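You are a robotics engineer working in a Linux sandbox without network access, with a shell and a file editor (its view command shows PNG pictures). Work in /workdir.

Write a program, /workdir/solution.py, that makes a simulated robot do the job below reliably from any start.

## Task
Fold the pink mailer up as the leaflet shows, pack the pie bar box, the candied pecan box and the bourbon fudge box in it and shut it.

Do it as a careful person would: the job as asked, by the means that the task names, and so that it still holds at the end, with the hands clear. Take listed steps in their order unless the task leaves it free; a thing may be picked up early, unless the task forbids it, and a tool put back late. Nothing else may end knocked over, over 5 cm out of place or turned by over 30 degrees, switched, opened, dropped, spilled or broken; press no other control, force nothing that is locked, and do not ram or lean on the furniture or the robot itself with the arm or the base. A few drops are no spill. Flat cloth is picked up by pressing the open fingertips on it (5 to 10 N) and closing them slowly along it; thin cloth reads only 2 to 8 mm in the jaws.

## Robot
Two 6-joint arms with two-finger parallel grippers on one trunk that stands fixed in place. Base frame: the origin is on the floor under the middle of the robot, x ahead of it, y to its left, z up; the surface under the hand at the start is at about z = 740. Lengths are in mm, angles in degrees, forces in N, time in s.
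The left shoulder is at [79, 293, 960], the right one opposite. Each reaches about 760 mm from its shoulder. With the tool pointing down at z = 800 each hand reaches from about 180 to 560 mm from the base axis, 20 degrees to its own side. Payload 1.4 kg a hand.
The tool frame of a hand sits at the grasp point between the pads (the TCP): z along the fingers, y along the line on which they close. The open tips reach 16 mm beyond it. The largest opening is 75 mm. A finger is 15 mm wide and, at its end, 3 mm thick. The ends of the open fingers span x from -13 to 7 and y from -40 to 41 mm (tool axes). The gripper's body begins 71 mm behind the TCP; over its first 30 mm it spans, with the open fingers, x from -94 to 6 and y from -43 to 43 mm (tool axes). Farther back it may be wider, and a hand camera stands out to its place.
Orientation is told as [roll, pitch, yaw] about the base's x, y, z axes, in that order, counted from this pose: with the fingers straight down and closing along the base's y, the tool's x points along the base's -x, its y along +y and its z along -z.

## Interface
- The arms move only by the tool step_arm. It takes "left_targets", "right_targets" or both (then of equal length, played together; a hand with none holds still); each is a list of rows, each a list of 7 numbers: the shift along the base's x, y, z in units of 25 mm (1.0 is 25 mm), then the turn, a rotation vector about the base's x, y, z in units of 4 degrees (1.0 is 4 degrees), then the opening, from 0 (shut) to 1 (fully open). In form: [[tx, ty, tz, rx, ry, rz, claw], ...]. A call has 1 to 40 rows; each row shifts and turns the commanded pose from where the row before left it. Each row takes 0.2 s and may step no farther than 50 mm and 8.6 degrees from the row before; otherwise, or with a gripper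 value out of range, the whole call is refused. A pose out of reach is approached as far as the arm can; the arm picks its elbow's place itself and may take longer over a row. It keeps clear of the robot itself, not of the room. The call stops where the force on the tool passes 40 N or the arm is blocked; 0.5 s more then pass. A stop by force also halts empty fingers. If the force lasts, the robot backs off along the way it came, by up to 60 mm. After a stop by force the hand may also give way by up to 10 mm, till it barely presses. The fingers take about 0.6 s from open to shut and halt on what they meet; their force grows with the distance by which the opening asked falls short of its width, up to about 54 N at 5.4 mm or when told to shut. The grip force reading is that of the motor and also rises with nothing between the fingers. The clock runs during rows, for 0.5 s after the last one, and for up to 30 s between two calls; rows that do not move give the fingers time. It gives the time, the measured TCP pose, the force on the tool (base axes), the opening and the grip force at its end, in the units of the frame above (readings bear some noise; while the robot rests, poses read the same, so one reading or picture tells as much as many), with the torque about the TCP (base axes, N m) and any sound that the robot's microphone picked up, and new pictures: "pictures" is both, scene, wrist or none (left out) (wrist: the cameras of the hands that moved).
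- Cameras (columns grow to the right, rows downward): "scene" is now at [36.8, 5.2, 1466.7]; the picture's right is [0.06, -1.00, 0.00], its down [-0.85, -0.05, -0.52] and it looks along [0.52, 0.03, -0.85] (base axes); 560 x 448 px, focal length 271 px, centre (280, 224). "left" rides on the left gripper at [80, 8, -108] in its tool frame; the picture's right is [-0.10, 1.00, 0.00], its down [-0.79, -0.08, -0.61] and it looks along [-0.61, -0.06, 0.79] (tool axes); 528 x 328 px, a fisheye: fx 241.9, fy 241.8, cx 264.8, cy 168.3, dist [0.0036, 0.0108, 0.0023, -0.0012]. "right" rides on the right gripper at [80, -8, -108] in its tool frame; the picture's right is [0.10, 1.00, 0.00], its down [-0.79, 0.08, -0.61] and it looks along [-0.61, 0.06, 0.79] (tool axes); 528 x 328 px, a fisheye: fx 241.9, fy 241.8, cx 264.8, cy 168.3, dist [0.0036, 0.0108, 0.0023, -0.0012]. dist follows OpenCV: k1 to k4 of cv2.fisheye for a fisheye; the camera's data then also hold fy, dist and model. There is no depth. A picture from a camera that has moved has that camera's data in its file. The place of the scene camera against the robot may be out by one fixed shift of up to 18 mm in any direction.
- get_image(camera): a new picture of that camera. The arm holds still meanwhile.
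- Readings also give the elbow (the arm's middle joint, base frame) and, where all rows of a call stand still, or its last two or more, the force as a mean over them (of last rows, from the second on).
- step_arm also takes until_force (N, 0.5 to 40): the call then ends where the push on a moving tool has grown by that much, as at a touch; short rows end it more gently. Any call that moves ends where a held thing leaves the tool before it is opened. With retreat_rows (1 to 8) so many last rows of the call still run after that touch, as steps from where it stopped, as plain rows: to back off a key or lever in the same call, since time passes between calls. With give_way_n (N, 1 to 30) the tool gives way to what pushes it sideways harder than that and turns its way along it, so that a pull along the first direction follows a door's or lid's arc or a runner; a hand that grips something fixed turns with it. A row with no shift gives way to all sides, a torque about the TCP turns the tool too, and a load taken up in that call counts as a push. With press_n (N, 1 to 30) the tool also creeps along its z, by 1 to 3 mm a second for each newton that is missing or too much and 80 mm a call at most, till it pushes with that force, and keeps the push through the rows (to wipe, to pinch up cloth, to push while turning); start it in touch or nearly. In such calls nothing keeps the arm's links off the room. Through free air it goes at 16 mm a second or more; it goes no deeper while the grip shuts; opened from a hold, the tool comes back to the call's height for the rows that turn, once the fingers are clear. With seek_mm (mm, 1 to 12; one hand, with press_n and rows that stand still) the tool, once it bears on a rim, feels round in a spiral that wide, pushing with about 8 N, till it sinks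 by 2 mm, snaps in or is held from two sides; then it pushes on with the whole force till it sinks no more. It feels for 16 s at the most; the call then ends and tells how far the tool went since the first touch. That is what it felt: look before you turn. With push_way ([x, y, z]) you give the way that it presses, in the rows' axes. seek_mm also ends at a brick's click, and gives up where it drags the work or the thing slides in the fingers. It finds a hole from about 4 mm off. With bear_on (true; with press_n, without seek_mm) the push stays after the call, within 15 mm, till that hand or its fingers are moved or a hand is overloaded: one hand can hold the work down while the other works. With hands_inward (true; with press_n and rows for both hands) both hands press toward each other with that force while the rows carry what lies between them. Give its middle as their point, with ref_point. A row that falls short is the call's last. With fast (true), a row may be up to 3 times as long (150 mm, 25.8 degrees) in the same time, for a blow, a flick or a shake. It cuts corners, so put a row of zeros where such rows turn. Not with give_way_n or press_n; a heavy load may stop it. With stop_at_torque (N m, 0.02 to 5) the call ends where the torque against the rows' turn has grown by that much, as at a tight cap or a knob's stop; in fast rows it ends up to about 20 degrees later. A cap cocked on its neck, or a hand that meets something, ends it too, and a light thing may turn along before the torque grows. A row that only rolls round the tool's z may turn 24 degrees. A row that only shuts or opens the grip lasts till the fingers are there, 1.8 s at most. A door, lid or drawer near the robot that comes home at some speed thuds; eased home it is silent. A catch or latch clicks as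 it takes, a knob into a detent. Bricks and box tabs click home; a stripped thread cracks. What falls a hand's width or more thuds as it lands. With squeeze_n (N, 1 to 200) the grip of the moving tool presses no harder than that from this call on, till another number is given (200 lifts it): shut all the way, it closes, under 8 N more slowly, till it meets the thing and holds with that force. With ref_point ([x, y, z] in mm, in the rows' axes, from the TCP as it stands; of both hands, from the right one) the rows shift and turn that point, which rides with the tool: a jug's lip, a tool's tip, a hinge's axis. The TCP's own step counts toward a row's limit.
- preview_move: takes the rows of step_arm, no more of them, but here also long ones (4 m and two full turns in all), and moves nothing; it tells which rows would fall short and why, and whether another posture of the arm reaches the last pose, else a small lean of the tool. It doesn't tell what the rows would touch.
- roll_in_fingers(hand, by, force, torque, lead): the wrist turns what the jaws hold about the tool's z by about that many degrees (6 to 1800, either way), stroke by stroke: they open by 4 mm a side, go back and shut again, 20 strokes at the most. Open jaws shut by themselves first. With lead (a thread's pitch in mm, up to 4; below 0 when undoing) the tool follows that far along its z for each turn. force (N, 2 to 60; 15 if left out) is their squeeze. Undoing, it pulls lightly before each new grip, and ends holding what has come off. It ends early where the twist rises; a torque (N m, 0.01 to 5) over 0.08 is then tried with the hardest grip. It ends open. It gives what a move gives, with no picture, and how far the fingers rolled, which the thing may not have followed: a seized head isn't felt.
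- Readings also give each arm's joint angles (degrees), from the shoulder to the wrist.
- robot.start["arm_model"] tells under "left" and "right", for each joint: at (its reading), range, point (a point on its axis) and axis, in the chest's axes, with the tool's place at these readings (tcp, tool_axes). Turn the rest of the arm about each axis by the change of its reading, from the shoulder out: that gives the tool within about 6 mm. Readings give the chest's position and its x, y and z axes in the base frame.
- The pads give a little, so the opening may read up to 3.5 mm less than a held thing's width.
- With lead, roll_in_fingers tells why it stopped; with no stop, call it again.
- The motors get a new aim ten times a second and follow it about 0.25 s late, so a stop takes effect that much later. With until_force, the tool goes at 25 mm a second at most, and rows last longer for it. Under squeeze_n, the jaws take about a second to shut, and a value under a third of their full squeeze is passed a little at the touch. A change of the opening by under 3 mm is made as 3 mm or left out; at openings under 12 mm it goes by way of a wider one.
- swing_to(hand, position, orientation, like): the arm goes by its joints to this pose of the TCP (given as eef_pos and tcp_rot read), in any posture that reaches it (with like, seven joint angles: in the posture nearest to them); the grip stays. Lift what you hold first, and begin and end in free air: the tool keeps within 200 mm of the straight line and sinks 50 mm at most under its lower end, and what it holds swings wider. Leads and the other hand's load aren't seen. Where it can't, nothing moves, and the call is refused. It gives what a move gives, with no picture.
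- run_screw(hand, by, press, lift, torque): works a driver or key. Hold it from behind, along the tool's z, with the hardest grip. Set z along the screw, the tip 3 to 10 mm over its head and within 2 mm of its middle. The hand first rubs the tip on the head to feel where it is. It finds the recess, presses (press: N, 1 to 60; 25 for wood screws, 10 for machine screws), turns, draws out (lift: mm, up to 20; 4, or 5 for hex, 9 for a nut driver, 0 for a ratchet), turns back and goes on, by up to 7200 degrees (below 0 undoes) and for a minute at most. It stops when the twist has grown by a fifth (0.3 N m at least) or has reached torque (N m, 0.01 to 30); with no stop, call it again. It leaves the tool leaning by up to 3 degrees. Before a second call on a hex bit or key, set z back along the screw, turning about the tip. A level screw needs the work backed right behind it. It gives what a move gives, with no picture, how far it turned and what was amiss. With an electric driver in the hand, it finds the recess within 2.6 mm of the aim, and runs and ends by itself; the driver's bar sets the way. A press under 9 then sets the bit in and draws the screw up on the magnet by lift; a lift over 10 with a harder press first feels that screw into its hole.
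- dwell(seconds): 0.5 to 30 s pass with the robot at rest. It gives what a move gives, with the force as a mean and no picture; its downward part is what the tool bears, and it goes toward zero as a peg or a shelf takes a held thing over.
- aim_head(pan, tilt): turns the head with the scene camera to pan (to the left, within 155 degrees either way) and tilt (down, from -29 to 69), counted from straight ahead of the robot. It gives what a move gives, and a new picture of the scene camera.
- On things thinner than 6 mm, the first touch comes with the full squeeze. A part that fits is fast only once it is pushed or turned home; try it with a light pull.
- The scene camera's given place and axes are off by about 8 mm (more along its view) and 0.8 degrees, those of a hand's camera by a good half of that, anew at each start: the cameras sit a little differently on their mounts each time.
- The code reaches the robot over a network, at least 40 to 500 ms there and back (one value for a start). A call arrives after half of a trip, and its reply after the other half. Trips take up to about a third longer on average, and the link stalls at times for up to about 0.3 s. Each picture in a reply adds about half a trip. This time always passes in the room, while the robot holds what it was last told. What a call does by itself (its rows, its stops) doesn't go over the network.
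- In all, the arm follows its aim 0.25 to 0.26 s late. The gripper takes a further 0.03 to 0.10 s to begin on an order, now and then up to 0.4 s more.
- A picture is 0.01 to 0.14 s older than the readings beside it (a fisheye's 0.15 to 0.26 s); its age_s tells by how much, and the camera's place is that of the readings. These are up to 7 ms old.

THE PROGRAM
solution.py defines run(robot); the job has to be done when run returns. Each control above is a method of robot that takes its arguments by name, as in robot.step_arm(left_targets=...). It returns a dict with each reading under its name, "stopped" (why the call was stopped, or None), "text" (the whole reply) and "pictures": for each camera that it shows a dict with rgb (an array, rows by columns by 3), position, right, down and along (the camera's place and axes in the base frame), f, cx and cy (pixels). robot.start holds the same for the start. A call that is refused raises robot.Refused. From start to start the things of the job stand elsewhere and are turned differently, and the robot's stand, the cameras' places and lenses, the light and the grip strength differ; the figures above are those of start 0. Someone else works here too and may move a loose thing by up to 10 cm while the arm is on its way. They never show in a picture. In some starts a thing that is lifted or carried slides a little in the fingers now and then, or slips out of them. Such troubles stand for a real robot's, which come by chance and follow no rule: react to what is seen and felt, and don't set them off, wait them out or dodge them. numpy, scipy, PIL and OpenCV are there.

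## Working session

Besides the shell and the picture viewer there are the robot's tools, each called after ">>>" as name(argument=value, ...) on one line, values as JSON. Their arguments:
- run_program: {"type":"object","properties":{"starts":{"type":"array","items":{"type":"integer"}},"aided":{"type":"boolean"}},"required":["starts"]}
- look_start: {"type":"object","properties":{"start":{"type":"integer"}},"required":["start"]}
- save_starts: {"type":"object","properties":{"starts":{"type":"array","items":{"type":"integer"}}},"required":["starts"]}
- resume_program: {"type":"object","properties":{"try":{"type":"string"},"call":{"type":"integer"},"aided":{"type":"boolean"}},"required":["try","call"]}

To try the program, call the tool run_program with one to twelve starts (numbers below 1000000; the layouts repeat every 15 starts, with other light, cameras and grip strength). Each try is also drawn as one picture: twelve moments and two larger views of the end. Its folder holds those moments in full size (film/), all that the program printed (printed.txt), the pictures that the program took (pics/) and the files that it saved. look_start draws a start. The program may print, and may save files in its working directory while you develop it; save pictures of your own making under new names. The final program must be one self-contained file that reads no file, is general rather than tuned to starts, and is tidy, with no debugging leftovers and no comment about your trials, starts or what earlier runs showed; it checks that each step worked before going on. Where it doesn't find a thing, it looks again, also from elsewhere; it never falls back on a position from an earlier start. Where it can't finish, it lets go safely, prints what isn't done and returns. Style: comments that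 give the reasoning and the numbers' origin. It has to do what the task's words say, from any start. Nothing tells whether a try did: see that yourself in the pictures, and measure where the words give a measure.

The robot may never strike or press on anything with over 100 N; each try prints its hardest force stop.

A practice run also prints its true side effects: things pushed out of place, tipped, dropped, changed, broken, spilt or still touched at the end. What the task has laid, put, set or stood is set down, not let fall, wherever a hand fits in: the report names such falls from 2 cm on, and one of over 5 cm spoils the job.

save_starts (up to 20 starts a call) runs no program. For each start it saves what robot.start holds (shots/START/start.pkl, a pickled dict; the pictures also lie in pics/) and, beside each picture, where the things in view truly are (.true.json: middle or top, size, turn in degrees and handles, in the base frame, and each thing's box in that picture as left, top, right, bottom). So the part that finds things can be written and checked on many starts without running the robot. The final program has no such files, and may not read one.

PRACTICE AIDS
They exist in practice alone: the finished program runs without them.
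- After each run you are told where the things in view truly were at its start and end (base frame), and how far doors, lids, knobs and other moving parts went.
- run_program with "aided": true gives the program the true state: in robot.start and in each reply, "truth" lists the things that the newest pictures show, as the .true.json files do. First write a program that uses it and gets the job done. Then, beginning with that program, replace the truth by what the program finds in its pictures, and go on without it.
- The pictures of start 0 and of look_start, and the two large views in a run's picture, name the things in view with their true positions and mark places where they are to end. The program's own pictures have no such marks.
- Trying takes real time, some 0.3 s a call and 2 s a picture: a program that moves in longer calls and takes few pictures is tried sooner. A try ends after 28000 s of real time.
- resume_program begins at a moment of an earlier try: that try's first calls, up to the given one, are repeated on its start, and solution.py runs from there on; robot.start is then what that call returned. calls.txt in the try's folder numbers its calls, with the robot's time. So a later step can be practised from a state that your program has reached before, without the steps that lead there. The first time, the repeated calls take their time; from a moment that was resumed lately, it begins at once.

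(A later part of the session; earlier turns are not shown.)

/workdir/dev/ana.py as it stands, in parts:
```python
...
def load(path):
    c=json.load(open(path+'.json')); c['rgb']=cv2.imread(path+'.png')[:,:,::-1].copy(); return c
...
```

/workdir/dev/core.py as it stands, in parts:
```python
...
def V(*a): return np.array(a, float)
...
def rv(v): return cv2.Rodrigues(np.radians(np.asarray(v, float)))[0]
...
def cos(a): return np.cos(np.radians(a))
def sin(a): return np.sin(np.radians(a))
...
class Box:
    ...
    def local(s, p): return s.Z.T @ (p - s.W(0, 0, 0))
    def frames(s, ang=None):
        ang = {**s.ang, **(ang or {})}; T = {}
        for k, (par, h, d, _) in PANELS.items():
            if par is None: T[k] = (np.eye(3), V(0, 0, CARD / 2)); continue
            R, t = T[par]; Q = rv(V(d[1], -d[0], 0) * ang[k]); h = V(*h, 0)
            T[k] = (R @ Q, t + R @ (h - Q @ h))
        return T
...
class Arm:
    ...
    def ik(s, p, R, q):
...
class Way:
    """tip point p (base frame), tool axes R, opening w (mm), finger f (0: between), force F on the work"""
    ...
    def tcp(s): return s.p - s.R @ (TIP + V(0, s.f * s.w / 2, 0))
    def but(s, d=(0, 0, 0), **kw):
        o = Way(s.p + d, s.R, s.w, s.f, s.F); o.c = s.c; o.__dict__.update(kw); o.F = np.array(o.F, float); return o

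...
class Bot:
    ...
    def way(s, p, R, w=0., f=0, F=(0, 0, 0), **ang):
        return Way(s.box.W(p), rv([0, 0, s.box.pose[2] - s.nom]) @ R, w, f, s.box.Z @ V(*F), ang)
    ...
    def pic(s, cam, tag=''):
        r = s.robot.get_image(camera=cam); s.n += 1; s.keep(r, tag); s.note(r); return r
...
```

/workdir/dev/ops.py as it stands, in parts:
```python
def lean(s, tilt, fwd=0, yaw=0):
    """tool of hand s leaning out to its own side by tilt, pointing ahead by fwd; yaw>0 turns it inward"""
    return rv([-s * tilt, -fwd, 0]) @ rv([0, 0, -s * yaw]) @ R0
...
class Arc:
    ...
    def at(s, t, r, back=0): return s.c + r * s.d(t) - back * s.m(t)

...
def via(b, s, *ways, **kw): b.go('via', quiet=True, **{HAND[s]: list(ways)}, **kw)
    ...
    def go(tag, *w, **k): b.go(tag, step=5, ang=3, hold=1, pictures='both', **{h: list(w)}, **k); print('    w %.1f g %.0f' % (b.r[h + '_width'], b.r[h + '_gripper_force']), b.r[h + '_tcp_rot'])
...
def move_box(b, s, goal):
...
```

```bash
cd /workdir; for f in e20 e25 e26 e27 e31 e32; do echo "#### $f"; cat dev/$f.py; done; cat mk; cat dev/dry.py
```

```text
#### e20
def job(b):
    b.nom = -90
    rock(b); fold_back(b, fold_front(b)); turn(b); fold_ears(b, 1)
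    via(b, -1, unload(b, -1), b.way((-35, -50, 120), lean(-1, 20, 28))); fold_ears(b, -1, True)
    crease_side(b, -1); b.expect(Rin=87, Rtop=11); lift_side(b, -1); raise_side(b, -1); roll_side(b, -1)
#### e25
def job(b):
    RH = lean(-1, 20, 20)
    b.go('', quiet=True, right=[unload(b, -1), rise(b, -1, 90), Way((350, -330, 920), lean(-1, 15, 10))], left=[b.way((-70, 150, 130), lean(1, 5, 5, 45), 40)])
    tip_box(b, 1)
    b.go('', quiet=True, left=[b.way((-40, 200, 150), lean(1, 15, 15, 30), 44)], right=[b.way((-20, -90, 130), RH), b.way((0, -18, 70), RH)])
    hold(b, -1, 0, -15, RH, 13)
    stand_side(b, 1)
#### e26
def job(b):
    s = 1; h = 'left'; X = 5; b.blind = 1
    b.last['right'] = b.way((-8, -14, CARD), lean(-1, 20, 20), F=(0, 0, -13))
    W = lambda tilt, w, z=34, N=5, D=0: b.way((X, s * 105, z), square(s, tilt, 25), w, s, F=(0, -N * s, -D))
    for T in (((24, 50, 26), (16, 45, 19)), ((8, 38, 15), (2, 31, 13)), ((0, 22, 13, 3, -4),), ((0, 14, 15, 3, -4),), ((0, 0, 15, 2, -4),), ((0, 0, 15, 2, 4),)):
        b.go('roll', step=6, ang=3, hold=2, pictures='both', **{h: [W(*t) for t in T]})
        print('    w %.1f g %.0f' % (b.r[h + '_width'], b.r[h + '_gripper_force']))
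    b.go('off', step=12, pictures='both', **{h: [b.here(h).but(w=36), b.here(h).but(w=36), b.here(h).but(90 * UP, w=36)]}); b.blind = 0
#### e27
def job(b):
    s = 1; h = 'left'; X = 5; b.blind = 1
    b.last['right'] = b.way((-8, -14, CARD), lean(-1, 20, 20), F=(0, 0, -13))
    W = lambda w, z, D=0: b.way((X, s * 99, z), square(s, 0, 25), w, F=(0, 0, -D))
    def go(tag, *w, **k): b.go(tag, step=4, hold=2, pictures='wrist', left=list(w), **k); print('    w %.1f g %.0f' % (b.r[h + '_width'], b.r[h + '_gripper_force']), [t.get('now') for t in b.r['truth'] if 'left' in t['name'] and 'wall' in t['name']])
    via(b, s, W(36, 36))
    go('shut', W(0, 36), squeeze_n=10)
    for D in (8, 16, 24, 32):
        go('down', W(0, 30, D))
        if b.clicks: break
    b.go('off', step=12, pictures='both', squeeze_n=200, **{h: [b.here(h).but(w=36), b.here(h).but(w=36), b.here(h).but(90 * UP, w=36)]}); b.blind = 0
#### e31
def job(b):
    b.last['right'] = b.way((-8, -14, CARD), lean(-1, 20, 20), F=(0, 0, -13))
    fold_wing(b, 1, 4); leave(b, -1); move_box(b, -1, V(380, 0, -8)); via(b, -1, b.way((-50, -220, 150), lean(-1, 25, 15)))
    enter(b, 1); fold_wing(b, -1, 0); leave(b, 1)
#### e32
def straddle(b, lam, t, r=47, Y=28, w=None, N=1.5):
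    ang = dict(lid=lam, tuck=t); phi = np.interp(lam, [-27, 20, 66], [-15, -12, 28]); R = rv([0, -phi, 0]) @ lean(1, -8, 0, -90)
    p = b.box.at('tuck', 251 + r, Y, -2.5, **ang); Q, o = b.box.frames(ang)['lid']; n = Q[:, 2]; d = V(cos(phi), 0, sin(phi))
    if w is None: w = np.clip((b.box.at('lid', 200, Y, -2.5, **ang) - p) @ n / (d @ n), 52, 75)
    return b.way(p, R, w, 1 if R[0, 1] < 0 else -1, F=N * b.box.frames(ang)['tuck'][0][:, 2], **ang)
def job(b):
    move_box(b, -1, V(400, 60, -90)); b.touching = ('tuck', 'lid', 'fw', 'bw')
    RB = rv([0, 55, 0]) @ lean(-1, -10, 0, -90)
    via(b, -1, Way((330, -60, 1030), lean(-1, 5, 15, 0)), Way((350, -250, 980), lean(-1, 30, 10)), b.way((170, 28, 50), RB))
    S = straddle(b, -26, 44, w=50, N=0).but(b.box.Z @ V(25, 0, 0))
    via(b, 1, Way((380, 200, 1030), lean(1, 0, 15), 50), S.but(b.box.Z @ V(-20, 0, 35)), S.but(30 * UP), S, pictures='both')
    for T in (((-26, 44), (-10, 47), (0, 54)), ((12, 65), (20, 85)), ((28, 100),)):
        b.go('shut', step=10, hold=1, pictures='both', left=[straddle(b, *t) for t in T])
    via(b, -1, b.way((67, 28, 35), RB))
    for T in (((40, 106),), ((54, 110),), ((62, 112),), ((69, 112),)):
        b.go('shut', step=10, hold=1, pictures='both', left=[straddle(b, *t) for t in T])
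    w = straddle(b, 69, 112)
    b.go('close', step=8, hold=3, pictures='both', left=[w.but(w=45), w.but(w=36)])
    u = -w.R[:, 2]
    b.go('out', step=8, hold=2, pictures='both', left=[w.but(20 * u, w=36), w.but(70 * u, w=60)])
    R = rv([0, -15, 0]) @ lean(1, -8, 0, -90); P = lambda z, F=0: b.way((-35, 10, z), R, 0, F=(0, 0, -F))
    via(b, 1, P(135))
    b.go('press', step=8, hold=2, pictures='both', left=[P(80, 2), P(66, 6)])
    b.go('off', step=8, hold=5, pictures='both', left=[P(80), P(130), b.way((-200, 0, 150), R)], right=b.way((170, 28, 80), RB))
#!/bin/bash
# mk eN START [RUN CALL]
cd /workdir; f=$1; shift; cat dev/core.py dev/ops.py dev/$f.py > solution.py
[ -n "$3" ] && python3 dev/res.py $2 $3 >> solution.py
python3 dev/dry.py "$@" 2>&1 | grep -vE '^[0-9]+ ' | cut -c1-240
# dry run: python3 dev/dry.py START [log.pkl call]  -- ideal arms, reports reach, arm-arm, plate and card clearance
import sys, pickle, numpy as np, cv2
from scipy.spatial import cKDTree
ns = {}; exec(open('solution.py').read(), ns)
V, rv, rpy, torpy, Arm, PANELS = (ns[k] for k in 'V rv rpy torpy Arm PANELS'.split())
def boxpts(lo, hi, st=8):
    g = np.stack(np.meshgrid(*[np.linspace(a, b, max(2, int((b - a) / st) + 1)) for a, b in zip(lo, hi)], indexing='ij'), -1).reshape(-1, 3)
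    return g[((g == lo) | (g == hi)).any(1)]
def cyl(a, b, r, st=9):
    a, b = V(*a), V(*b); d = (b - a) / np.linalg.norm(b - a); e = np.cross(d, [.3, .5, .8]); e /= np.linalg.norm(e); f = np.cross(d, e)
    t = np.linspace(0, 2 * np.pi, int(2 * np.pi * r / st), endpoint=False)
    ring = r * (np.cos(t)[:, None] * e + np.sin(t)[:, None] * f)
    return np.vstack([p + ring for p in np.linspace(a, b, max(2, int(np.linalg.norm(b - a) / st)))])
def finger(d0, d1):
    o = []
    for d in np.arange(d0, d1, 3.5):
        th = np.interp(d, [0, 25, 50, 70], [2, 12, 25, 27]); x0 = np.interp(d, [0, 50, 68], [-5, -55, -94])
        o += [(x, y, 16 - d) for x in np.linspace(x0, 8, int((8 - x0) / 4) + 2) for y in (0, th)] + [(x, y, 16 - d) for x in (x0, 8) for y in np.linspace(0, th, int(th / 4) + 2)]
    return np.array(o)
FT, FM = finger(0, 18), finger(18, 70); CAR = boxpts((-94, 0, -66), (10, 27, -54), 5)
BODY = np.vstack([boxpts((-94, -43, -86), (10, 43, -56), 5), cyl((-44, 0, -86), (-44, 0, -190), 30, 5)])
def parts(h, A, q, w):
    p, R, pts, axs = A.fk(q); cy = 8 if h == 'left' else -8
    two = lambda P: np.vstack([P + (0, w / 2, 0), P * (1, -1, 1) - (0, w / 2, 0)])
    o = {'tip': two(FT), 'finger': two(FM), 'body': np.vstack([two(CAR), BODY]), 'cam': np.vstack([boxpts((70, cy - 14, -136), (102, cy + 14, -106), 5), cyl((-14, 0, -124), (75, cy, -122), 5, 5)])}
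    o = {k: v @ R.T + p for k, v in o.items()}
    a = axs[4] * np.sign(axs[4] @ (pts[4] - pts[3])); c = pts[4] - a * ((pts[4] - pts[3]) @ a)
    o['wrist'] = np.vstack([cyl(c + 35 * a, c + 100 * a, 32), cyl(pts[3] - 40 * axs[3], pts[3] + 40 * axs[3], 36), cyl(pts[3], c + 50 * a, 25)])
    o['arm'] = cyl(pts[2], pts[3], 38, 14)
    return o
NEAR = 12
def panel_dist(box, P):
    out = {}; L = (P - box.W(0, 0, 0)) @ box.Z
    for k, (R, t) in box.frames().items():
        Q = (L - t) @ R; near = abs(Q[:, 2]) < NEAR
        if not near.any(): continue
        Q = Q[near]; poly = np.array(PANELS[k][3], float); a = poly; b = np.roll(poly, -1, 0); e = b - a
        u = np.clip(((Q[:, None, :2] - a) * e).sum(-1) / (e * e).sum(-1), 0, 1); d = np.linalg.norm(Q[:, None, :2] - a - u[..., None] * e, axis=-1).min(1)
        y = Q[:, None, 1]; cr = ((a[:, 1] > y) != (b[:, 1] > y)) & (Q[:, None, 0] < a[:, 0] + (y - a[:, 1]) / (e[:, 1] + 1e-9) * e[:, 0])
        d[cr.sum(1) % 2 == 1] = 0; out[k] = np.hypot(d, Q[:, 2]).min()
    return out
class Fake:
    dry = True
    class Refused(Exception): pass
    def __init__(s, st):
        s.start = st; s.r = dict(st); s.A = {h: Arm(st, h) for h in ('left', 'right')}; s.t = 0; s.last = {}
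        s.c = {h: [V(*st[h + '_eef_pos']), rpy(*st[h + '_tcp_rot']), np.array(st[h + '_joint angles'])[s.A[h].use], st[h + '_width']] for h in s.A}
    def step_arm(s, **kw):
        rows = {h: kw[h + '_targets'] for h in s.A if h + '_targets' in kw}; msg = {}
        def rep(k, v, i):
            if k not in msg or v < msg[k][0]: msg[k] = (v, i)
        n = len(next(iter(rows.values()))); s.t += .2 * n + .8
        for i in range(n):
            if i < len(kw.get('angs', [])): s.bot.box.ang.update(kw['angs'][i])
            for h, r in rows.items():
                c = s.c[h]; r = np.array(r[i]); assert np.linalg.norm(r[:3]) <= 2 and np.linalg.norm(r[3:6]) <= 2.15
                c[0] = c[0] + 25 * r[:3]; c[1] = rv(4 * r[3:6]) @ c[1]; c[3] = 75 * r[6]; c[2], e = s.A[h].ik(c[0], c[1], c[2])
                if e > 1: rep(h[0] + ' REACH', -e, f'{i} q={c[2].round()}')
                m = np.minimum(c[2] - s.A[h].lim[:, 0], s.A[h].lim[:, 1] - c[2]) - V(0, 0, 15, 0, 0, 0)
                if m.min() < 5: rep(f'{h[0]} lim{m.argmin()}={s.c[h][2][m.argmin()] // 20 * 20:.0f}', m.min(), i)
            P = {h: parts(h, s.A[h], s.c[h][2], s.c[h][3]) for h in s.A}
            al = {h: np.vstack(list(P[h].values()))[::3] for h in P}
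            d = cKDTree(al['left']).query(al['right'], distance_upper_bound=40)[0].min()
            if d < 30:
                d, k = min((cKDTree(P['left'][a][::2]).query(P['right'][c][::2], distance_upper_bound=40)[0].min(), a + '/' + c) for a in P['left'] for c in P['right']); rep('ARMS ' + k, d, i)
            for h in s.A:
                Q = al[h]; d = np.linalg.norm(np.maximum(0, np.c_[Q[:, 0] - 160, abs(Q[:, 1]) - 400, abs(Q[:, 2] - 870) - 25]), axis=1).min()
                if d < 20: rep(h[0] + ' PLATE', d, i)
                for k, Q in P[h].items():
                    if k != 'tip':
                        if k != 'finger' and Q[:, 2].min() < 750: rep(f'{h[0]} {k}-table', Q[:, 2].min() - 740, i)
                    if hasattr(s.bot, 'box') and not getattr(s.bot, 'blind', 0):
                        for pn, d in panel_dist(s.bot.box, Q).items():
                            if d < (3 if k in ('tip', 'finger') else 8) and not (k == 'tip' and Q[:, 2].min() < 747 or k in ('tip', 'finger') and pn in getattr(s.bot, 'touching', ())): rep(f'{h[0]} {k}-{pn}', d, i)
        new = {k: v for k, v in msg.items() if s.last.get(k, (99,))[0] > v[0] + .5}; s.last = msg
        if new: print('  !', s.bot.n + 1, s.bot.tag, '; '.join(f'{k} {v:.0f}@{i}' for k, (v, i) in new.items()), f'/{n}')
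        if any('REACH' in k and v < -8 for k, (v, i) in msg.items()): sys.exit()
        r = dict(s.r); r['text'] = ''; r['stopped'] = None
        for h in s.A:
            p, R, q, w = s.c[h]; r[h + '_eef_pos'] = p; r[h + '_tcp_rot'] = torpy(R); r[h + '_width'] = w; r[h + '_joint angles'] = np.insert(q, 2, 0); r[h + '_ft_force'] = V(0, 0, 0)
        s.r = r; return r
    def get_image(s, camera): return {'pictures': {}}
    def dwell(s, seconds): return s.r
    def aim_head(s, **k): return s.r
if __name__ == '__main__':
    import json
    st = pickle.load(open(f'shots/{sys.argv[1]}/start.pkl', 'rb'))
    st['truth'] = json.load(open(f'shots/{sys.argv[1]}/pics/000_scene.true.json'))['things']
    if len(sys.argv) > 2:
        import glob
        for r in pickle.load(open(glob.glob(f'runs/{int(sys.argv[2]):03d}_*')[0] + '/log.pkl', 'rb')):
            if r['n'] <= int(sys.argv[3]) and 'left_eef_pos' in r:
                tr = {t['name']: t for t in st['truth'] + r.get('truth', [])}; st.update(r); st['truth'] = list(tr.values())
    f = Fake(st); ns['run'](f); print('time', round(f.t))
```

```bash
cd /workdir; cat > tmp/goods.py <<'E'
import json,numpy as np
for s in range(15):
    T={}
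    for c in ('scene','left','right'):
        for t in json.load(open(f'shots/{s}/pics/000_{c}.true.json'))['things']: T[t['name']]=t
    o=f'{s:2d} '
    for k,t in T.items():
        if 'centre' in t and 'now' not in t:
            c=t['centre']; 
            sh=np.array([60,300*np.sign(c[1])]); d=np.array(c[:2])-sh
            o+=f"{k[:9]}({c[0]:.0f},{c[1]:.0f},{t.get('yaw')}) "+(f"r{np.hypot(*d):.0f} " if 'box' in k else '')
    print(o)
print(json.dumps([t for t in T.values() if 'now' not in t])[:2500])
E
python3 tmp/goods.py
```

```text
 0 pink mail(470,28,126.0) pie bar b(590,273,-43.0) r531 candied p(342,393,-176.0) r297 bourbon f(421,-357,-54.0) r365 
 1 pink mail(386,111,-154.0) pie bar b(444,466,-123.0) r418 candied p(369,318,156.0) r310 bourbon f(318,-193,99.0) r279 
 2 pink mail(334,-128,-79.0) pie bar b(298,241,-110.0) r245 candied p(446,277,151.0) r387 bourbon f(596,-369,130.0) r540 
 3 pink mail(358,141,-97.0) pie bar b(598,341,-14.0) r540 candied p(505,542,-119.0) r507 bourbon f(289,-182,113.0) r258 
 4 pink mail(428,-13,-130.0) pie bar b(386,239,-38.0) r332 candied p(382,495,92.0) r376 bourbon f(528,-297,78.0) r468 
 5 pink mail(470,65,-56.0) pie bar b(444,399,-75.0) r397 candied p(618,373,65.0) r563 bourbon f(423,-327,-136.0) r364 
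 6 pink mail(335,-20,25.0) pie bar b(303,427,164.0) r274 candied p(474,373,-135.0) r420 bourbon f(305,-387,-121.0) r260 
 7 pink mail(439,204,-107.0) pie bar b(289,406,-24.0) r252 candied p(604,510,-102.0) r583 bourbon f(612,-178,111.0) r565 
 8 pink mail(437,-52,-42.0) pie bar b(237,274,157.0) r179 candied p(506,309,3.0) r446 bourbon f(277,-392,-134.0) r236 
 9 pink mail(412,-146,-37.0) pie bar b(375,321,17.0) r316 candied p(476,441,-13.0) r439 bourbon f(409,-345,44.0) r352 
10 pink mail(403,2,-95.0) pie bar b(452,451,-39.0) r420 candied p(526,282,-170.0) r466 bourbon f(488,-385,-78.0) r436 
11 pink mail(459,104,-45.0) pie bar b(402,491,166.0) r392 candied p(571,464,81.0) r537 bourbon f(499,-405,1.0) r451 
12 pink mail(363,-15,-134.0) pie bar b(307,307,-144.0) r247 candied p(537,256,6.0) r479 bourbon f(426,-349,167.0) r369 
13 pink mail(452,54,-124.0) pie bar b(409,417,73.0) r368 candied p(692,342,9.0) r633 bourbon f(503,-201,48.0) r454 
14 pink mail(513,-51,9.0) pie bar b(312,320,22.0) r253 candied p(496,393,-5.0) r446 bourbon f(378,-222,52.0) r327 
[{"name": "pink mailer", "centre": [513.0, -51.0, 741.0], "size": [206.0, 128.0, 3.0], "yaw": 9.0, "tilt": 0, "foot_top_z": [740.0, 743.0], "box": [217, 159, 298, 242]}, {"name": "pie bar box", "centre": [312.0, 320.0, 750.0], "size": [46.0, 90.0, 20.0], "yaw": 22.0, "tilt": 0, "foot_top_z": [740.0, 760.0], "box": [442, 105, 490, 150]}, {"name": "pink mailer inside", "top": [513.0, -47.0, 743.0], "size": [162.0, 101.0], "yaw": 9.0}, {"name": "candied pecan box", "centre": [496.0, 393.0, 750.0], "size": [46.0, 90.0, 20.0], "yaw": -5.0, "tilt": 0, "foot_top_z": [740.0, 760.0], "box": [432, 188, 470, 214]}, {"name": "bourbon fudge box", "centre": [378.0, -222.0, 750.0], "size": [46.0, 90.0, 20.0], "yaw": 52.0, "tilt": 0, "foot_top_z":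 [740.0, 760.0], "box": [136, 115, 186, 174]}]
```

View /workdir/start0/pics/000_scene.png

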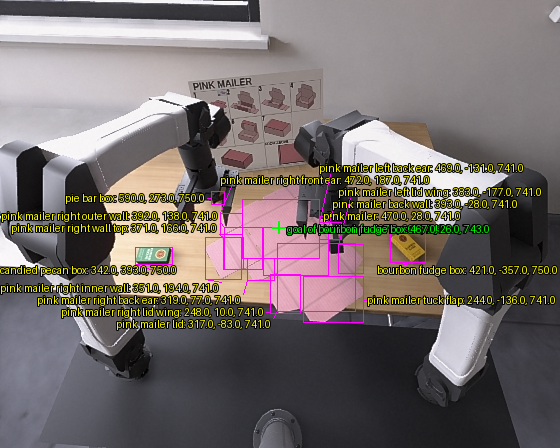

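```bash
cd /workdir; cat >> dev/ops.py <<'E'

def slack(b, h, way):
    """degrees left to the nearest joint stop at this pose; below 0 if out of reach"""
    A = b.arm[h]; q, e = A.ik(way.tcp(), way.R, A.q0)
    return -e if e > 1 else (np.minimum(q - A.lim[:, 0], A.lim[:, 1] - q) - V(0, 0, 15, 0, 0, 0)).min()
def pack(b, name, Y):
    t = b.T[name]; c = V(*t['centre'][:2], TABLE); s = 1 if c[1] > 0 else -1; h = HAND[s]; opts = []
    for a in (t['yaw'] + 90, t['yaw'] - 90):
        for fwd in (20, 27, 34):
            Z = rv([0, 0, a]); g = Way(c + Z @ V(-12, 0, 9), Z @ lean(s, 0, fwd), 72)
            opts.append((min(slack(b, h, g), slack(b, h, g.but(70 * UP)), 15) - fwd / 10, fwd, g))
    m, fwd, g = max(opts, key=lambda o: o[0]); print('   ', name, m, fwd)
    b.blind = 1
    via(b, s, Way((350, s * 300, 900), lean(s, 10, 10), 72), g.but(70 * UP), g.but(25 * UP))
    b.go('down', step=10, hold=1, **{h: g})
    b.go('grip', hold=4, squeeze_n=14, pictures='wrist', **{h: g.but(w=0)}); print('    w %.1f g %.0f' % (b.r[h + '_width'], b.r[h + '_gripper_force'])); b.blind = 0
    R = lean(s, 0, fwd); P = lambda x, y, z, w=0, **k: b.way((x - 8, y, z + 9 + CARD), R, w, **k)
    b.go('carry', pictures='both', **{h: [g.but(90 * UP, w=0), P(-60, s * 200, 100), P(-40, Y, 100), P(0, Y, 70)]})
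    b.go('lower', step=12, hold=1, pictures='both', **{h: [P(0, Y, 15), P(0, Y, 0, F=(0, 0, -2))]})
    b.go('open', step=12, hold=2, pictures='both', **{h: P(0, Y, 0, 51)})
    b.go('out', step=20, pictures='both', **{h: [P(0, Y, 30, 51), P(-10, Y, 80, 51)]})
    print('   ', [(k[:5], b.box.local(V(*t['centre'])).round(), t['yaw'], t['tilt']) for k, t in b.T.items() if k.endswith(' box')])
    return s, R
def spread(b, s):
    h = HAND[s]; R = lean(s, 0, 20); P = lambda z, w: b.way((-2, 0, z), R, w)
    via(b, s, P(90, 0), P(35, 0), squeeze_n=200)
    b.go('spread', step=10, hold=2, pictures='both', **{h: [P(9, 0), P(9, 15), P(9, 30), P(9, 45)]})
    via(b, s, P(9, 38), P(90, 38), pictures='both')
def away(b, s): via(b, s, b.way((-50, s * 30, 130), lean(s, 5, 20), 50), b.way((-50, s * 240, 140), lean(s, 15, 15), 50), pictures='scene')
E
cat > dev/e33.py <<'E'
def job(b):
    b.pic('scene')
    s, R = pack(b, 'bourbon fudge box', -34); away(b, s)
    s, R = pack(b, 'pie bar box', 34); spread(b, s); away(b, s)
    s, R = pack(b, 'candied pecan box', 0); away(b, s)
E
./mk e33 10 63 193
```

```text
    bourbon fudge box 13.0 20
    w 0.0 g 39
  ! 200 open r finger-Rwing 3@0; r body-Rwing 2@0 /3
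  ! 201 out r finger-Rwing 1@2; r body-Rwing 1@1 /5
    [('pie b', array([ 54., 447.,  10.]), -39.0, 0), ('candi', array([115., 313.,  10.]), 177.0, 0), ('bourb', array([ 105., -388.,   10.]), -78.0, 0)]
    pie bar box 13.0 20
    w 0.0 g 42
  ! 207 lower l body-Lwing 5@2 /8
  ! 208 open l finger-Lwing 0@0; l body-Lwing 0@0 /3
    [('pie b', array([ 54., 447.,  10.]), -39.0, 0), ('candi', array([115., 313.,  10.]), 177.0, 0), ('bourb', array([ 105., -388.,   10.]), -78.0, 0)]
    candied pecan box 13.0 20
    w 0.0 g 42
    [('pie b', array([ 54., 447.,  10.]), -39.0, 0), ('candi', array([115., 313.,  10.]), 177.0, 0), ('bourb', array([ 105., -388.,   10.]), -78.0, 0)]
time 74
```

```bash
cd /workdir; sed -i 's/for fwd in (20, 27, 34):/for fwd in (27, 34):/' dev/ops.py; sed -i 's/34)/33)/' dev/e33.py; ./mk e33 10 63 193 | grep '!'
```

```text
  ! 200 open r body-Rwing 2@0 /3
  ! 201 out r finger-Rwing 2@1 /5
  ! 207 lower l body-Lwing 6@3 /8
  ! 208 open l finger-Lwing 1@0; l body-Lwing 2@0 /3
```

>>> resume_program(try="063_start10", call=193, aided=true)

```text
start 10: the program ran to its end; ended at 555 s after 28 calls; force stops 0; side effects: none; picture: runs/066_start10/film.png
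truly, at the start (base frame, mm): pink mailer middle [403.0, 2.0, 741.0], turned -95.0 degrees; pie bar box middle [452.0, 451.0, 750.0], turned -39.0 degrees; pink mailer inside top [407.0, 2.0, 743.0], turned -95.0 degrees; candied pecan box middle [526.0, 282.0, 750.0], turned -170.0 degrees; bourbon fudge box middle [488.0, -385.0, 750.0], turned -78.0 degrees; pink mailer left front ear middle [320.0, 139.0, 741.0], turned to -0.0 degrees (shut 90.0, open 0.0); pink mailer left inner wall middle [421.0, 206.0, 741.0], turned to 0.0 degrees (shut 90.0, open 0.0); pink mailer left wall top middle [418.0, 171.0, 741.0], turned to 0.0 degrees (shut 90.0, open 0.0); pink mailer left outer wall middle [415.0, 137.0, 741.0], turned to 0.0 degrees (shut 90.0, open 0.0); pink mailer right front ear middle [297.0, -117.0, 741.0], turned to -0.0 degrees (shut 90.0, open 0.0); pink mailer front wall middle [308.0, 11.0, 741.0], turned to 0.0 degrees (shut 90.0, open 0.0); pink mailer left back ear middle [508.0, 122.0, 741.0], turned to 0.0 degrees (shut 90.0, open 0.0); pink mailer right outer wall middle [390.0, -132.0, 741.0], turned to 0.0 degrees (shut 90.0, open 0.0); pink mailer right wall top middle [387.0, -167.0, 741.0], turned to 0.0 degrees (shut 90.0, open 0.0); pink mailer right inner wall middle [384.0, -201.0, 741.0], turned to 0.0 degrees (shut 90.0, open 0.0); pink mailer back wall middle [498.0, -7.0, 741.0], turned to -0.0 degrees (shut 90.0, open 0.0)
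truly, at the end (base frame, mm): pink mailer middle [390.0, 6.0, 741.0], turned -91.0 degrees; pie bar box middle [396.0, 63.0, 753.0], turned -92.0 degrees; pink mailer inside top [394.0, 6.0, 743.0], turned -91.0 degrees; candied pecan box middle [388.0, 11.0, 753.0], turned 90.0 degrees; bourbon fudge box middle [393.0, -45.0, 753.0], turned -89.0 degrees; pink mailer left wall top middle [392.0, 106.0, 805.0], turned to 81.8 degrees (shut 90.0, open 0.0); pink mailer right wall top middle [389.0, -95.0, 805.0], turned to 88.0 degrees (shut 90.0, open 0.0); pink mailer left outer wall middle [392.0, 109.0, 773.0], turned to 89.6 degrees (shut 90.0, open 0.0); pink mailer right outer wall middle [389.0, -98.0, 773.0], turned to 89.6 degrees (shut 90.0, open 0.0); pink mailer left inner wall middle [392.0, 102.0, 774.0], turned to 97.5 degrees (shut 90.0, open 0.0); pink mailer right inner wall middle [389.0, -91.0, 774.0], turned to 91.3 degrees (shut 90.0, open 0.0); pink mailer left lid wing middle [465.0, 92.0, 872.0], turned to 101.0 degrees (shut 90.0, open 0.0); pink mailer right lid wing middle [461.0, -88.0, 872.0], turned to 90.1 degrees (shut 90.0, open 0.0); pink mailer front wall middle [327.0, 7.0, 773.0], turned to 90.2 degrees (shut 90.0, open 0.0); pink mailer lid middle [483.0, 4.0, 860.0], turned to -26.6 degrees (shut 90.0, open 0.0); pink mailer back wall middle [455.0, 5.0, 773.0], turned to 89.5 degrees (shut 90.0, open 0.0)
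truly, parts that move: pink mailer left front ear turns from 90 (shut) to 0 (open) degrees: -0 at the start, -0 to -0 on the way, -0 at the end; pink mailer left inner wall turns from 90 (shut) to 0 (open) degrees: 0 at the start, 0 to 97.5 on the way, 97.5 at the end; pink mailer left wall top turns from 90 (shut) to 0 (open) degrees: 0 at the start, 0 to 81.8 on the way, 81.8 at the end; pink mailer left outer wall turns from 90 (shut) to 0 (open) degrees: 0 at the start, 0 to 89.6 on the way, 89.6 at the end; pink mailer right front ear turns from 90 (shut) to 0 (open) degrees: -0 at the start, -0 to -0 on the way, -0 at the end; pink mailer front wall turns from 90 (shut) to 0 (open) degrees: 0 at the start, 0 to 90.2 on the way, 90.2 at the end; pink mailer left back ear turns from 90 (shut) to 0 (open) degrees: 0 at the start, 0 to 0 on the way, 0 at the end; pink mailer right outer wall turns from 90 (shut) to 0 (open) degrees: 0 at the start, 0 to 89.6 on the way, 89.6 at the end
=82 Lwing=101 Rin=91 Rout=90 Rtop=88 Rwing=94 bw=90 fw=90 lid=-26 tuck=44
200 open r[-14,-41,9]F[-2,-1,6] M390,6,-1 Lin=98 Lout=90 Ltop=82 Lwing=101 Rin=91 Rout=90 Rtop=88 Rwing=90 bw=90 fw=90 lid=-27 tuck=44
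201 out r[-20,-35,86]F[0,-1,-1] M390,6,-1 Lin=98 Lout=90 Ltop=82 Lwing=101 Rin=91 Rout=90 Rtop=88 Rwing=90 bw=90 fw=90 lid=-27
    [('pie b', array([ 54., 446.,  10.]), -39.0, 0), ('candi', array([115., 312.,  10.]), 177.0, 0), ('bourb', array([  3., -46.,  13.]), -91.0, 0)]
    pie bar box 12.3 27
204 down l[46,435,10]F[0,0,2] M390,6,-1 Lin=98 Lout=90 Ltop=82 Rin=91 Rout=90 Rtop=88 Rwing=90 bw=90 fw=90 lid=-27 tuck=44
205 grip l[46,435,9]F[-0,0,0] M390,6,-1 Lin=98 Lout=90 Ltop=82 Rin=91 Rout=90 Rtop=88 Rwing=90 bw=90 fw=90 lid=-27 tuck=44
    w 46.2 g 15
206 carry l[-11,32,81]F[-2,3,-1] M390,6,-1 Lin=98 Lout=90 Ltop=82 Lwing=101 Rin=91 Rout=90 Rtop=88 Rwing=90 bw=90 fw=90 lid=-27
207 lower l[-12,33,12]F[-5,4,10] M390,6,-1 Lin=98 Lout=90 Ltop=82 Lwing=101 Rin=91 Rout=90 Rtop=88 Rwing=90 bw=90 fw=90 lid=-27
208 open l[-10,32,11]F[-0,-0,0] M390,6,-1 Lin=98 Lout=90 Ltop=82 Lwing=101 Rin=91 Rout=90 Rtop=88 Rwing=90 bw=90 fw=90 lid=-27
209 out l[-20,32,90]F[0,0,-1] M390,6,-1 Lin=98 Lout=90 Ltop=82 Lwing=101 Rin=91 Rout=90 Rtop=88 Rwing=90 bw=90 fw=90 lid=-27
    [('pie b', array([ 4., 39., 13.]), -89.0, 0), ('candi', array([115., 312.,  10.]), 177.0, 0), ('bourb', array([  3., -46.,  13.]), -91.0, 0)]
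211 spread l[-3,-3,9]F[2,-2,1] M390,6,-1 Lin=98 Lout=90 Ltop=82 Lwing=101 Rin=91 Rout=90 Rtop=88 Rwing=90 bw=90 fw=90 lid=-27
    candied pecan box 12.3 27
215 down l[114,299,11]F[-1,-0,2] M390,5,-1 Lin=98 Lout=90 Ltop=82 Lwing=101 Rin=91 Rout=90 Rtop=88 Rwing=90 bw=90 fw=90 lid=-27
216 grip l[114,301,11]F[-0,-0,1] M390,5,-1 Lin=98 Lout=90 Ltop=82 Lwing=101 Rin=91 Rout=90 Rtop=88 Rwing=90 bw=90 fw=90 lid=-27
    w 45.5 g 13
217 carry l[-10,-0,81]F[-2,1,0] M390,5,-1 Lin=98 Lout=90 Ltop=82 Lwing=101 Rin=91 Rout=90 Rtop=88 Rwing=90 bw=90 fw=90 lid=-27
218 lower l[-12,0,15]F[-4,1,14] M390,5,-1 Lin=98 Lout=90 Ltop=82 Lwing=101 Rin=91 Rout=90 Rtop=88 Rwing=90 bw=90 fw=90 lid=-27
219 open l[-11,-3,13]F[1,0,2] M390,6,-1 Lin=98 Lout=90 Ltop=82 Lwing=101 Rin=91 Rout=90 Rtop=88 Rwing=90 bw=90 fw=90 lid=-27
220 out l[-19,-1,89]F[1,-0,-2] M390,6,-1 Lin=98 Lout=90 Ltop=82 Lwing=101 Rin=91 Rout=90 Rtop=88 Rwing=90 bw=90 fw=90 lid=-27
    [('pie b', array([ 5., 57., 13.]), -92.0, 0), ('candi', array([-2.,  5., 13.]), 90.0, 0), ('bourb', array([  4., -51.,  13.]), -89.0, 0)]
```

```bash
cd /workdir
python3 - <<'E'
import re
s=open('dev/e32.py').read()
s=s.replace("""    move_box(b, -1, V(400, 60, -90)); b.touching = ('tuck', 'lid', 'fw', 'bw')
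    RB = rv([0, 55, 0]) @ lean(-1, -10, 0, -90)
    via(b, -1, Way((330, -60, 1030), lean(-1, 5, 15, 0)), Way((350, -250, 980), lean(-1, 30, 10)), b.way((170, 28, 50), RB))
""","""    via(b, 1, Way((350, 380, 950), lean(1, 10, 15), 50))
    move_box(b, -1, V(400, 60, -90)); b.touching = ('tuck', 'lid', 'fw', 'bw')
    RB = rv([0, 0, 90]) @ lean(-1, 55, 10)
    via(b, -1, Way((370, 100, 1030), lean(-1, 5, 15, 30)), Way((380, -100, 1040), lean(-1, 20, 15)), Way((380, -260, 980), lean(-1, 40, 10)), b.way((170, 28, 50), RB))
""")
open('dev/e32.py','w').write(s)
E
./mk e32 10 66 221
```

```text
  ! 226 via r REACH -8@5 q=[54. 69. 21. 84. 98. 54.]; r lim2=20 4@5 /6
  ! 227 via r REACH -78@9 q=[48. 47. 22. 84. 95. 24.]; r lim3=80 0@10 /35
```

```bash
cd /workdir; python3 - <<'E'
s=open('dev/e32.py').read()
s=s.replace("via(b, -1, Way((370, 100, 1030), lean(-1, 5, 15, 30)), Way((380, -100, 1040), lean(-1, 20, 15)), Way((380, -260, 980), lean(-1, 40, 10)), b.way((170, 28, 50), RB))",
"via(b, -1, Way((350, 110, 910), lean(-1, 25, 10)), Way((350, 60, 995), lean(-1, 55, 10)), Way((350, -130, 995), lean(-1, 55, 10)), b.way((210, 28, 150), RB), b.way((170, 28, 50), RB))")
open('dev/e32.py','w').write(s)
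E
./mk e32 10 66 221
```

```text
  ! 226 via r REACH -8@5 q=[54. 69. 21. 84. 98. 54.]; r lim2=20 4@5 /6
  ! 228 via l lim3=80 0@12; l REACH -135@14 q=[ 37.  45.  26.  88. 103.  36.] /24
```

```bash
cd /workdir; python3 - <<'E'
s=open('dev/e32.py').read()
s=s.replace("V(400, 60, -90)","V(380, 80, -90)")
s=s.replace("Way((380, 200, 1030), lean(1, 0, 15), 50), S.but(b.box.Z @ V(-20, 0, 35))","Way((380, 200, 960), lean(1, 25, 10), 50), Way(S.p + V(0, 50, 25), lean(1, 25, 10), 50, S.f)")
open('dev/e32.py','w').write(s)
E
./mk e32 10 66 221
```

```text
  ! 226 via r lim2=20 4@4; r REACH -26@5 q=[57. 68. 22. 83. 98. 57.]; r lim3=80 5@5 /6
```

```bash
cd /workdir; cat > tmp/s1.py <<'E'
import pickle,json,itertools
src=open('dev/core.py').read()+open('dev/ops.py').read()+open('dev/e32.py').read()
exec(src)
st=pickle.load(open('shots/10/start.pkl','rb'))
class Fake: start=st
b=Bot(Fake())
def strad(b,s,lam,t,phi,side,r=47,Y=28):
    R=rv([0,-phi,0])@rv([side,0,0])@lean(s,0,0,-90*s)
    return b.way(b.box.at('tuck',251+r,Y,-2.5,lid=lam,tuck=t),R,60,1 if R[0,1]<0 else -1)
for yaw in (-90,-70,-50):
  for x in (350,380):
    for y in (30,70,110,150):
        b.box.pose=V(x,y,yaw)
        o=[max(slack(b,'left',strad(b,1,l,t,p,sd)) for sd in (0,8,16,24)) for l,t,p in ((-26,44,-15),(0,54,-13),(20,85,-12),(66,110,28))]
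        A = Arc((-64, -45, 1), (-1, 0, 0))
        m=[slack(b,'right',b.way(A.at(90,r),lean(-1,tl,0,90))) for r,tl in ((38,10),(80,10),(80,20))]
        print(yaw,x,y,np.round(o),np.round(m))
E
python3 tmp/s1.py
```

```text
-90 350 30 [-147. -139.  -97.   63.] [37. 30. 39.]
-90 350 70 [-112.  -97.  -63.   62.] [28. 20. 31.]
-90 350 110 [-77. -72. -31.  60.] [ -3. -10.  17.]
-90 350 150 [-38. -40.  -6.  55.] [-38. -40. -28.]
-90 380 30 [-157. -139.  -97.   65.] [34. 26. 37.]
-90 380 70 [-124. -117.  -59.   66.] [23. 14. 28.]
-90 380 110 [-91. -84. -48.  61.] [-18. -21.  -3.]
-90 380 150 [-59. -52. -17.  60.] [-50. -56. -38.]
-70 350 30 [-147. -175. -135.   52.] [44. 37. 50.]
-70 350 70 [-161. -143. -105.   56.] [37. 30. 44.]
-70 350 110 [-130. -110.  -76.   58.] [27. 19. 36.]
-70 350 150 [-100.  -75.  -48.   59.] [-13. -22.  19.]
-70 380 30 [-156. -193. -152.   52.] [42. 34. 49.]
-70 380 70 [-173. -163. -122.   56.] [34. 26. 43.]
-70 380 110 [-141. -134.  -94.   59.] [17. -0. 34.]
-70 380 150 [-108. -106.  -67.   63.] [-26. -34.  -4.]
-50 350 30 [-207. -192. -138.   41.] [50. 43. 57.]
-50 350 70 [-179. -166. -112.   45.] [45. 37. 53.]
-50 350 110 [-151. -141.  -89.   49.] [37. 29. 48.]
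-50 350 150 [-124. -118.  -67.   53.] [23. 13. 40.]
-50 380 30 [-229. -213. -158.   43.] [48. 40. 57.]
-50 380 70 [-204. -187. -132.   46.] [42. 34. 52.]
-50 380 110 [-178. -163. -109.   50.] [33. 26. 46.]
-50 380 150 [-154. -140.  -87.   53.] [ 1. -9. 37.]
```

```bash
cd /workdir; cat > dev/e34.py <<'E'
def straddle(b, lam, t, r=47, Y=22, w=None, N=1.5):
    ang = dict(lid=lam, tuck=t); phi = np.interp(lam, [-27, 20, 66], [-15, -12, 16]); R = rv([0, -phi, 0]) @ lean(1, np.interp(lam, [-26, 40], [55, 40]), 0, 90)
    p = b.box.at('tuck', 251 + r, Y, -2.5, **ang); Q, o = b.box.frames(ang)['lid']; n = Q[:, 2]; d = V(cos(phi), 0, sin(phi))
    if w is None: w = np.clip((b.box.at('lid', 200, Y, -5.5, **ang) - p) @ n / (d @ n), 52, 75)
    return b.way(p, R, w, 1 if R[0, 1] < 0 else -1, F=N * b.box.frames(ang)['tuck'][0][:, 2], **ang)
def job(b):
    b.touching = ('tuck', 'lid', 'fw', 'bw')
    RB = rv([0, 0, 12]) @ lean(-1, 66, 0)
    via(b, -1, b.way((40, -220, 80), RB), b.way((80, -150, 25), RB), b.way((80, -8, 25), RB))
    S = straddle(b, -26, 44, w=50, N=0).but(b.box.Z @ V(25, 0, 0))
    via(b, 1, S.but(b.box.Z @ V(-40, 170, 0)), S.but(b.box.Z @ V(0, 100, 30)), S.but(20 * UP), S, pictures='both')
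    for T in (((-26, 44), (-10, 47), (0, 54)), ((12, 65), (20, 85)), ((28, 100),)):
        b.go('shut', step=10, hold=1, pictures='both', left=[straddle(b, *t) for t in T]); print(b.r['left_width'])
    via(b, -1, b.way((72, -8, 25), RB), pictures='both')
    for T in (((40, 106),), ((54, 110),), ((62, 112),), ((68, 112),)):
        b.go('shut', step=10, hold=1, pictures='both', left=[straddle(b, *t) for t in T]); print(b.r['left_width'])
    w = straddle(b, 68, 112); R = lean(1, 40, 0, 90)
    P = lambda x, z, F=0: b.way((x, 22, z), R, w.w, -w.f, F=(0, 0, -F))
    b.go('close', step=8, hold=1, pictures='both', left=[P(-5, 80, 2)])
    b.go('close', step=8, hold=3, pictures='both', left=[P(-25, 72, 3), P(-40, 68, 8)])
    b.go('off', step=8, hold=5, pictures='both', left=[P(-40, 80), P(-40, 150), b.way((-50, 220, 170), R)], right=b.way((85, -200, 40), RB))
E
./mk e34 10 66 221
```

```text
  ! 222 via r REACH -2@9 q=[ -9.  68.  61.  88.  31. -42.]; r lim3=80 0@9; r body-lid 1@19; r body-Rwing 3@18 /20
  ! 223 via l REACH -173@14 q=[ -2.  60.  22.  88.  36. -94.]; l lim3=80 0@12 /25
```

```bash
cd /workdir; cat > tmp/s1.py <<'E'
import pickle,json,itertools
src=open('dev/core.py').read()+open('dev/ops.py').read()+open('dev/e34.py').read()
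exec(src)
st=pickle.load(open('shots/10/start.pkl','rb'))
class Fake: start=st
b=Bot(Fake())
def strad(b,s,lam,t,phi,tilt,yaw,r=47,Y=22):
    R=rv([0,-phi,0])@rv([0,0,yaw])@lean(s,tilt,0,90)
    return b.way(b.box.at('tuck',251+r,Y,-2.5,lid=lam,tuck=t),R,60,1 if R[0,1]<0 else -1)
for pose in ((390,5,0),(360,0,0),(360,-40,0),(360,0,20),(360,-40,30)):
    b.box.pose=V(*pose); print(pose)
    for l,t,p in ((-26,44,-15),(-26,44,15),(0,54,-13),(0,54,10),(20,85,-12),(20,85,10),(40,106,0),(66,110,16)):
        print('  ',l,t,p,np.round([slack(b,'left',strad(b,1,l,t,p,tl,0)) for tl in (30,40,55,70,85)]))
E
python3 tmp/s1.py
```

```text
(390, 5, 0)
   -26 44 -15 [-176. -156. -138. -114.  -86.]
   -26 44 15 [-64. -56. -49. -49. -53.]
   0 54 -13 [-170. -151. -114.  -99.  -63.]
   0 54 10 [-83. -57. -59. -49. -41.]
   20 85 -12 [-128. -112.  -87.  -58.  -15.]
   20 85 10 [-49. -37. -22.  -8.   9.]
   40 106 0 [-48. -33. -11.  21.   9.]
   66 110 16 [48. 54. 41. 25. 12.]
(360, 0, 0)
   -26 44 -15 [-149. -122. -111.  -88.  -61.]
   -26 44 15 [-40. -31. -19. -22. -27.]
   0 54 -13 [-143. -125. -102.  -69.  -37.]
   0 54 10 [-56. -46. -33. -23. -13.]
   20 85 -12 [-102.  -85.  -61.  -32.    8.]
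   20 85 10 [-27. -14.  15.  23.  10.]
   40 106 0 [-26. -10.  27.  22.  10.]
   66 110 16 [53. 56. 42. 27. 13.]
(360, -40, 0)
   -26 44 -15 [-161. -139. -116.  -90.  -67.]
   -26 44 15 [-53. -43. -29. -29. -34.]
   0 54 -13 [-155. -134.  -95.  -73.  -42.]
   0 54 10 [-72. -46. -39. -27. -19.]
   20 85 -12 [-117.  -96.  -65.  -29.   12.]
   20 85 10 [-39. -23.  -3.  26.  14.]
   40 106 0 [-38. -19.  20.  24.  14.]
   66 110 16 [51. 60. 45. 30. 18.]
(360, 0, 20)
   -26 44 -15 [-74. -53. -21.  21.  17.]
   -26 44 15 [36. 47. 47. 33. 21.]
   0 54 -13 [-64. -44.  -9.  24.  18.]
   0 54 10 [20. 38. 45. 31. 20.]
   20 85 -12 [-31.  -9.  36.  25.  20.]
   20 85 10 [42. 55. 47. 33. 22.]
   40 106 0 [37. 52. 44. 32. 24.]
   66 110 16 [64. 55. 43. 35. 20.]
(360, -40, 30)
   -26 44 -15 [-32.  -3.  38.  30.  25.]
   -26 44 15 [53. 57. 55. 42. 17.]
   0 54 -13 [-20.  12.  40.  31.  28.]
   0 54 10 [45. 59. 53. 41. 24.]
   20 85 -12 [11. 41. 42. 34. 24.]
   20 85 10 [56. 68. 55. 44. 21.]
   40 106 0 [48. 63. 52. 43. 18.]
   66 110 16 [63. 51. 37. 27. 11.]
```

```bash
cd /workdir; python3 - <<'E'
s=open('dev/e34.py').read()
s=s.replace("""    b.touching = ('tuck', 'lid', 'fw', 'bw')
    RB = rv([0, 0, 12]) @ lean(-1, 66, 0)
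    via(b, -1, b.way((40, -220, 80), RB), b.way((80, -150, 25), RB), b.way((80, -8, 25), RB))
""","""    move_box(b, 1, V(365, -20, 33)); b.touching = ('tuck', 'lid', 'fw', 'bw')
    RB = lean(-1, 45, 0)
""").replace("""    via(b, -1, b.way((72, -8, 25), RB), pictures='both')
""","").replace(", right=b.way((85, -200, 40), RB)","").replace("[55, 40]","[60, 40]")
open('dev/e34.py','w').write(s)
E
./mk e34 10 66 221
```

```text
52.0
61.108148116518926
63.4636456656995
66.40589095166445
  ! 231 shut l body-lid 8@2; l body-tuck 8@2 /4
71.20419204772963
  ! 232 shut l body-lid 6@1; l body-tuck 6@1 /3
74.65066347947614
  ! 233 shut l body-lid 5@1; l body-tuck 5@1 /3
75.0
  ! 235 close l body-lid 6@4; l body-tuck 6@4 /8
time 44
```

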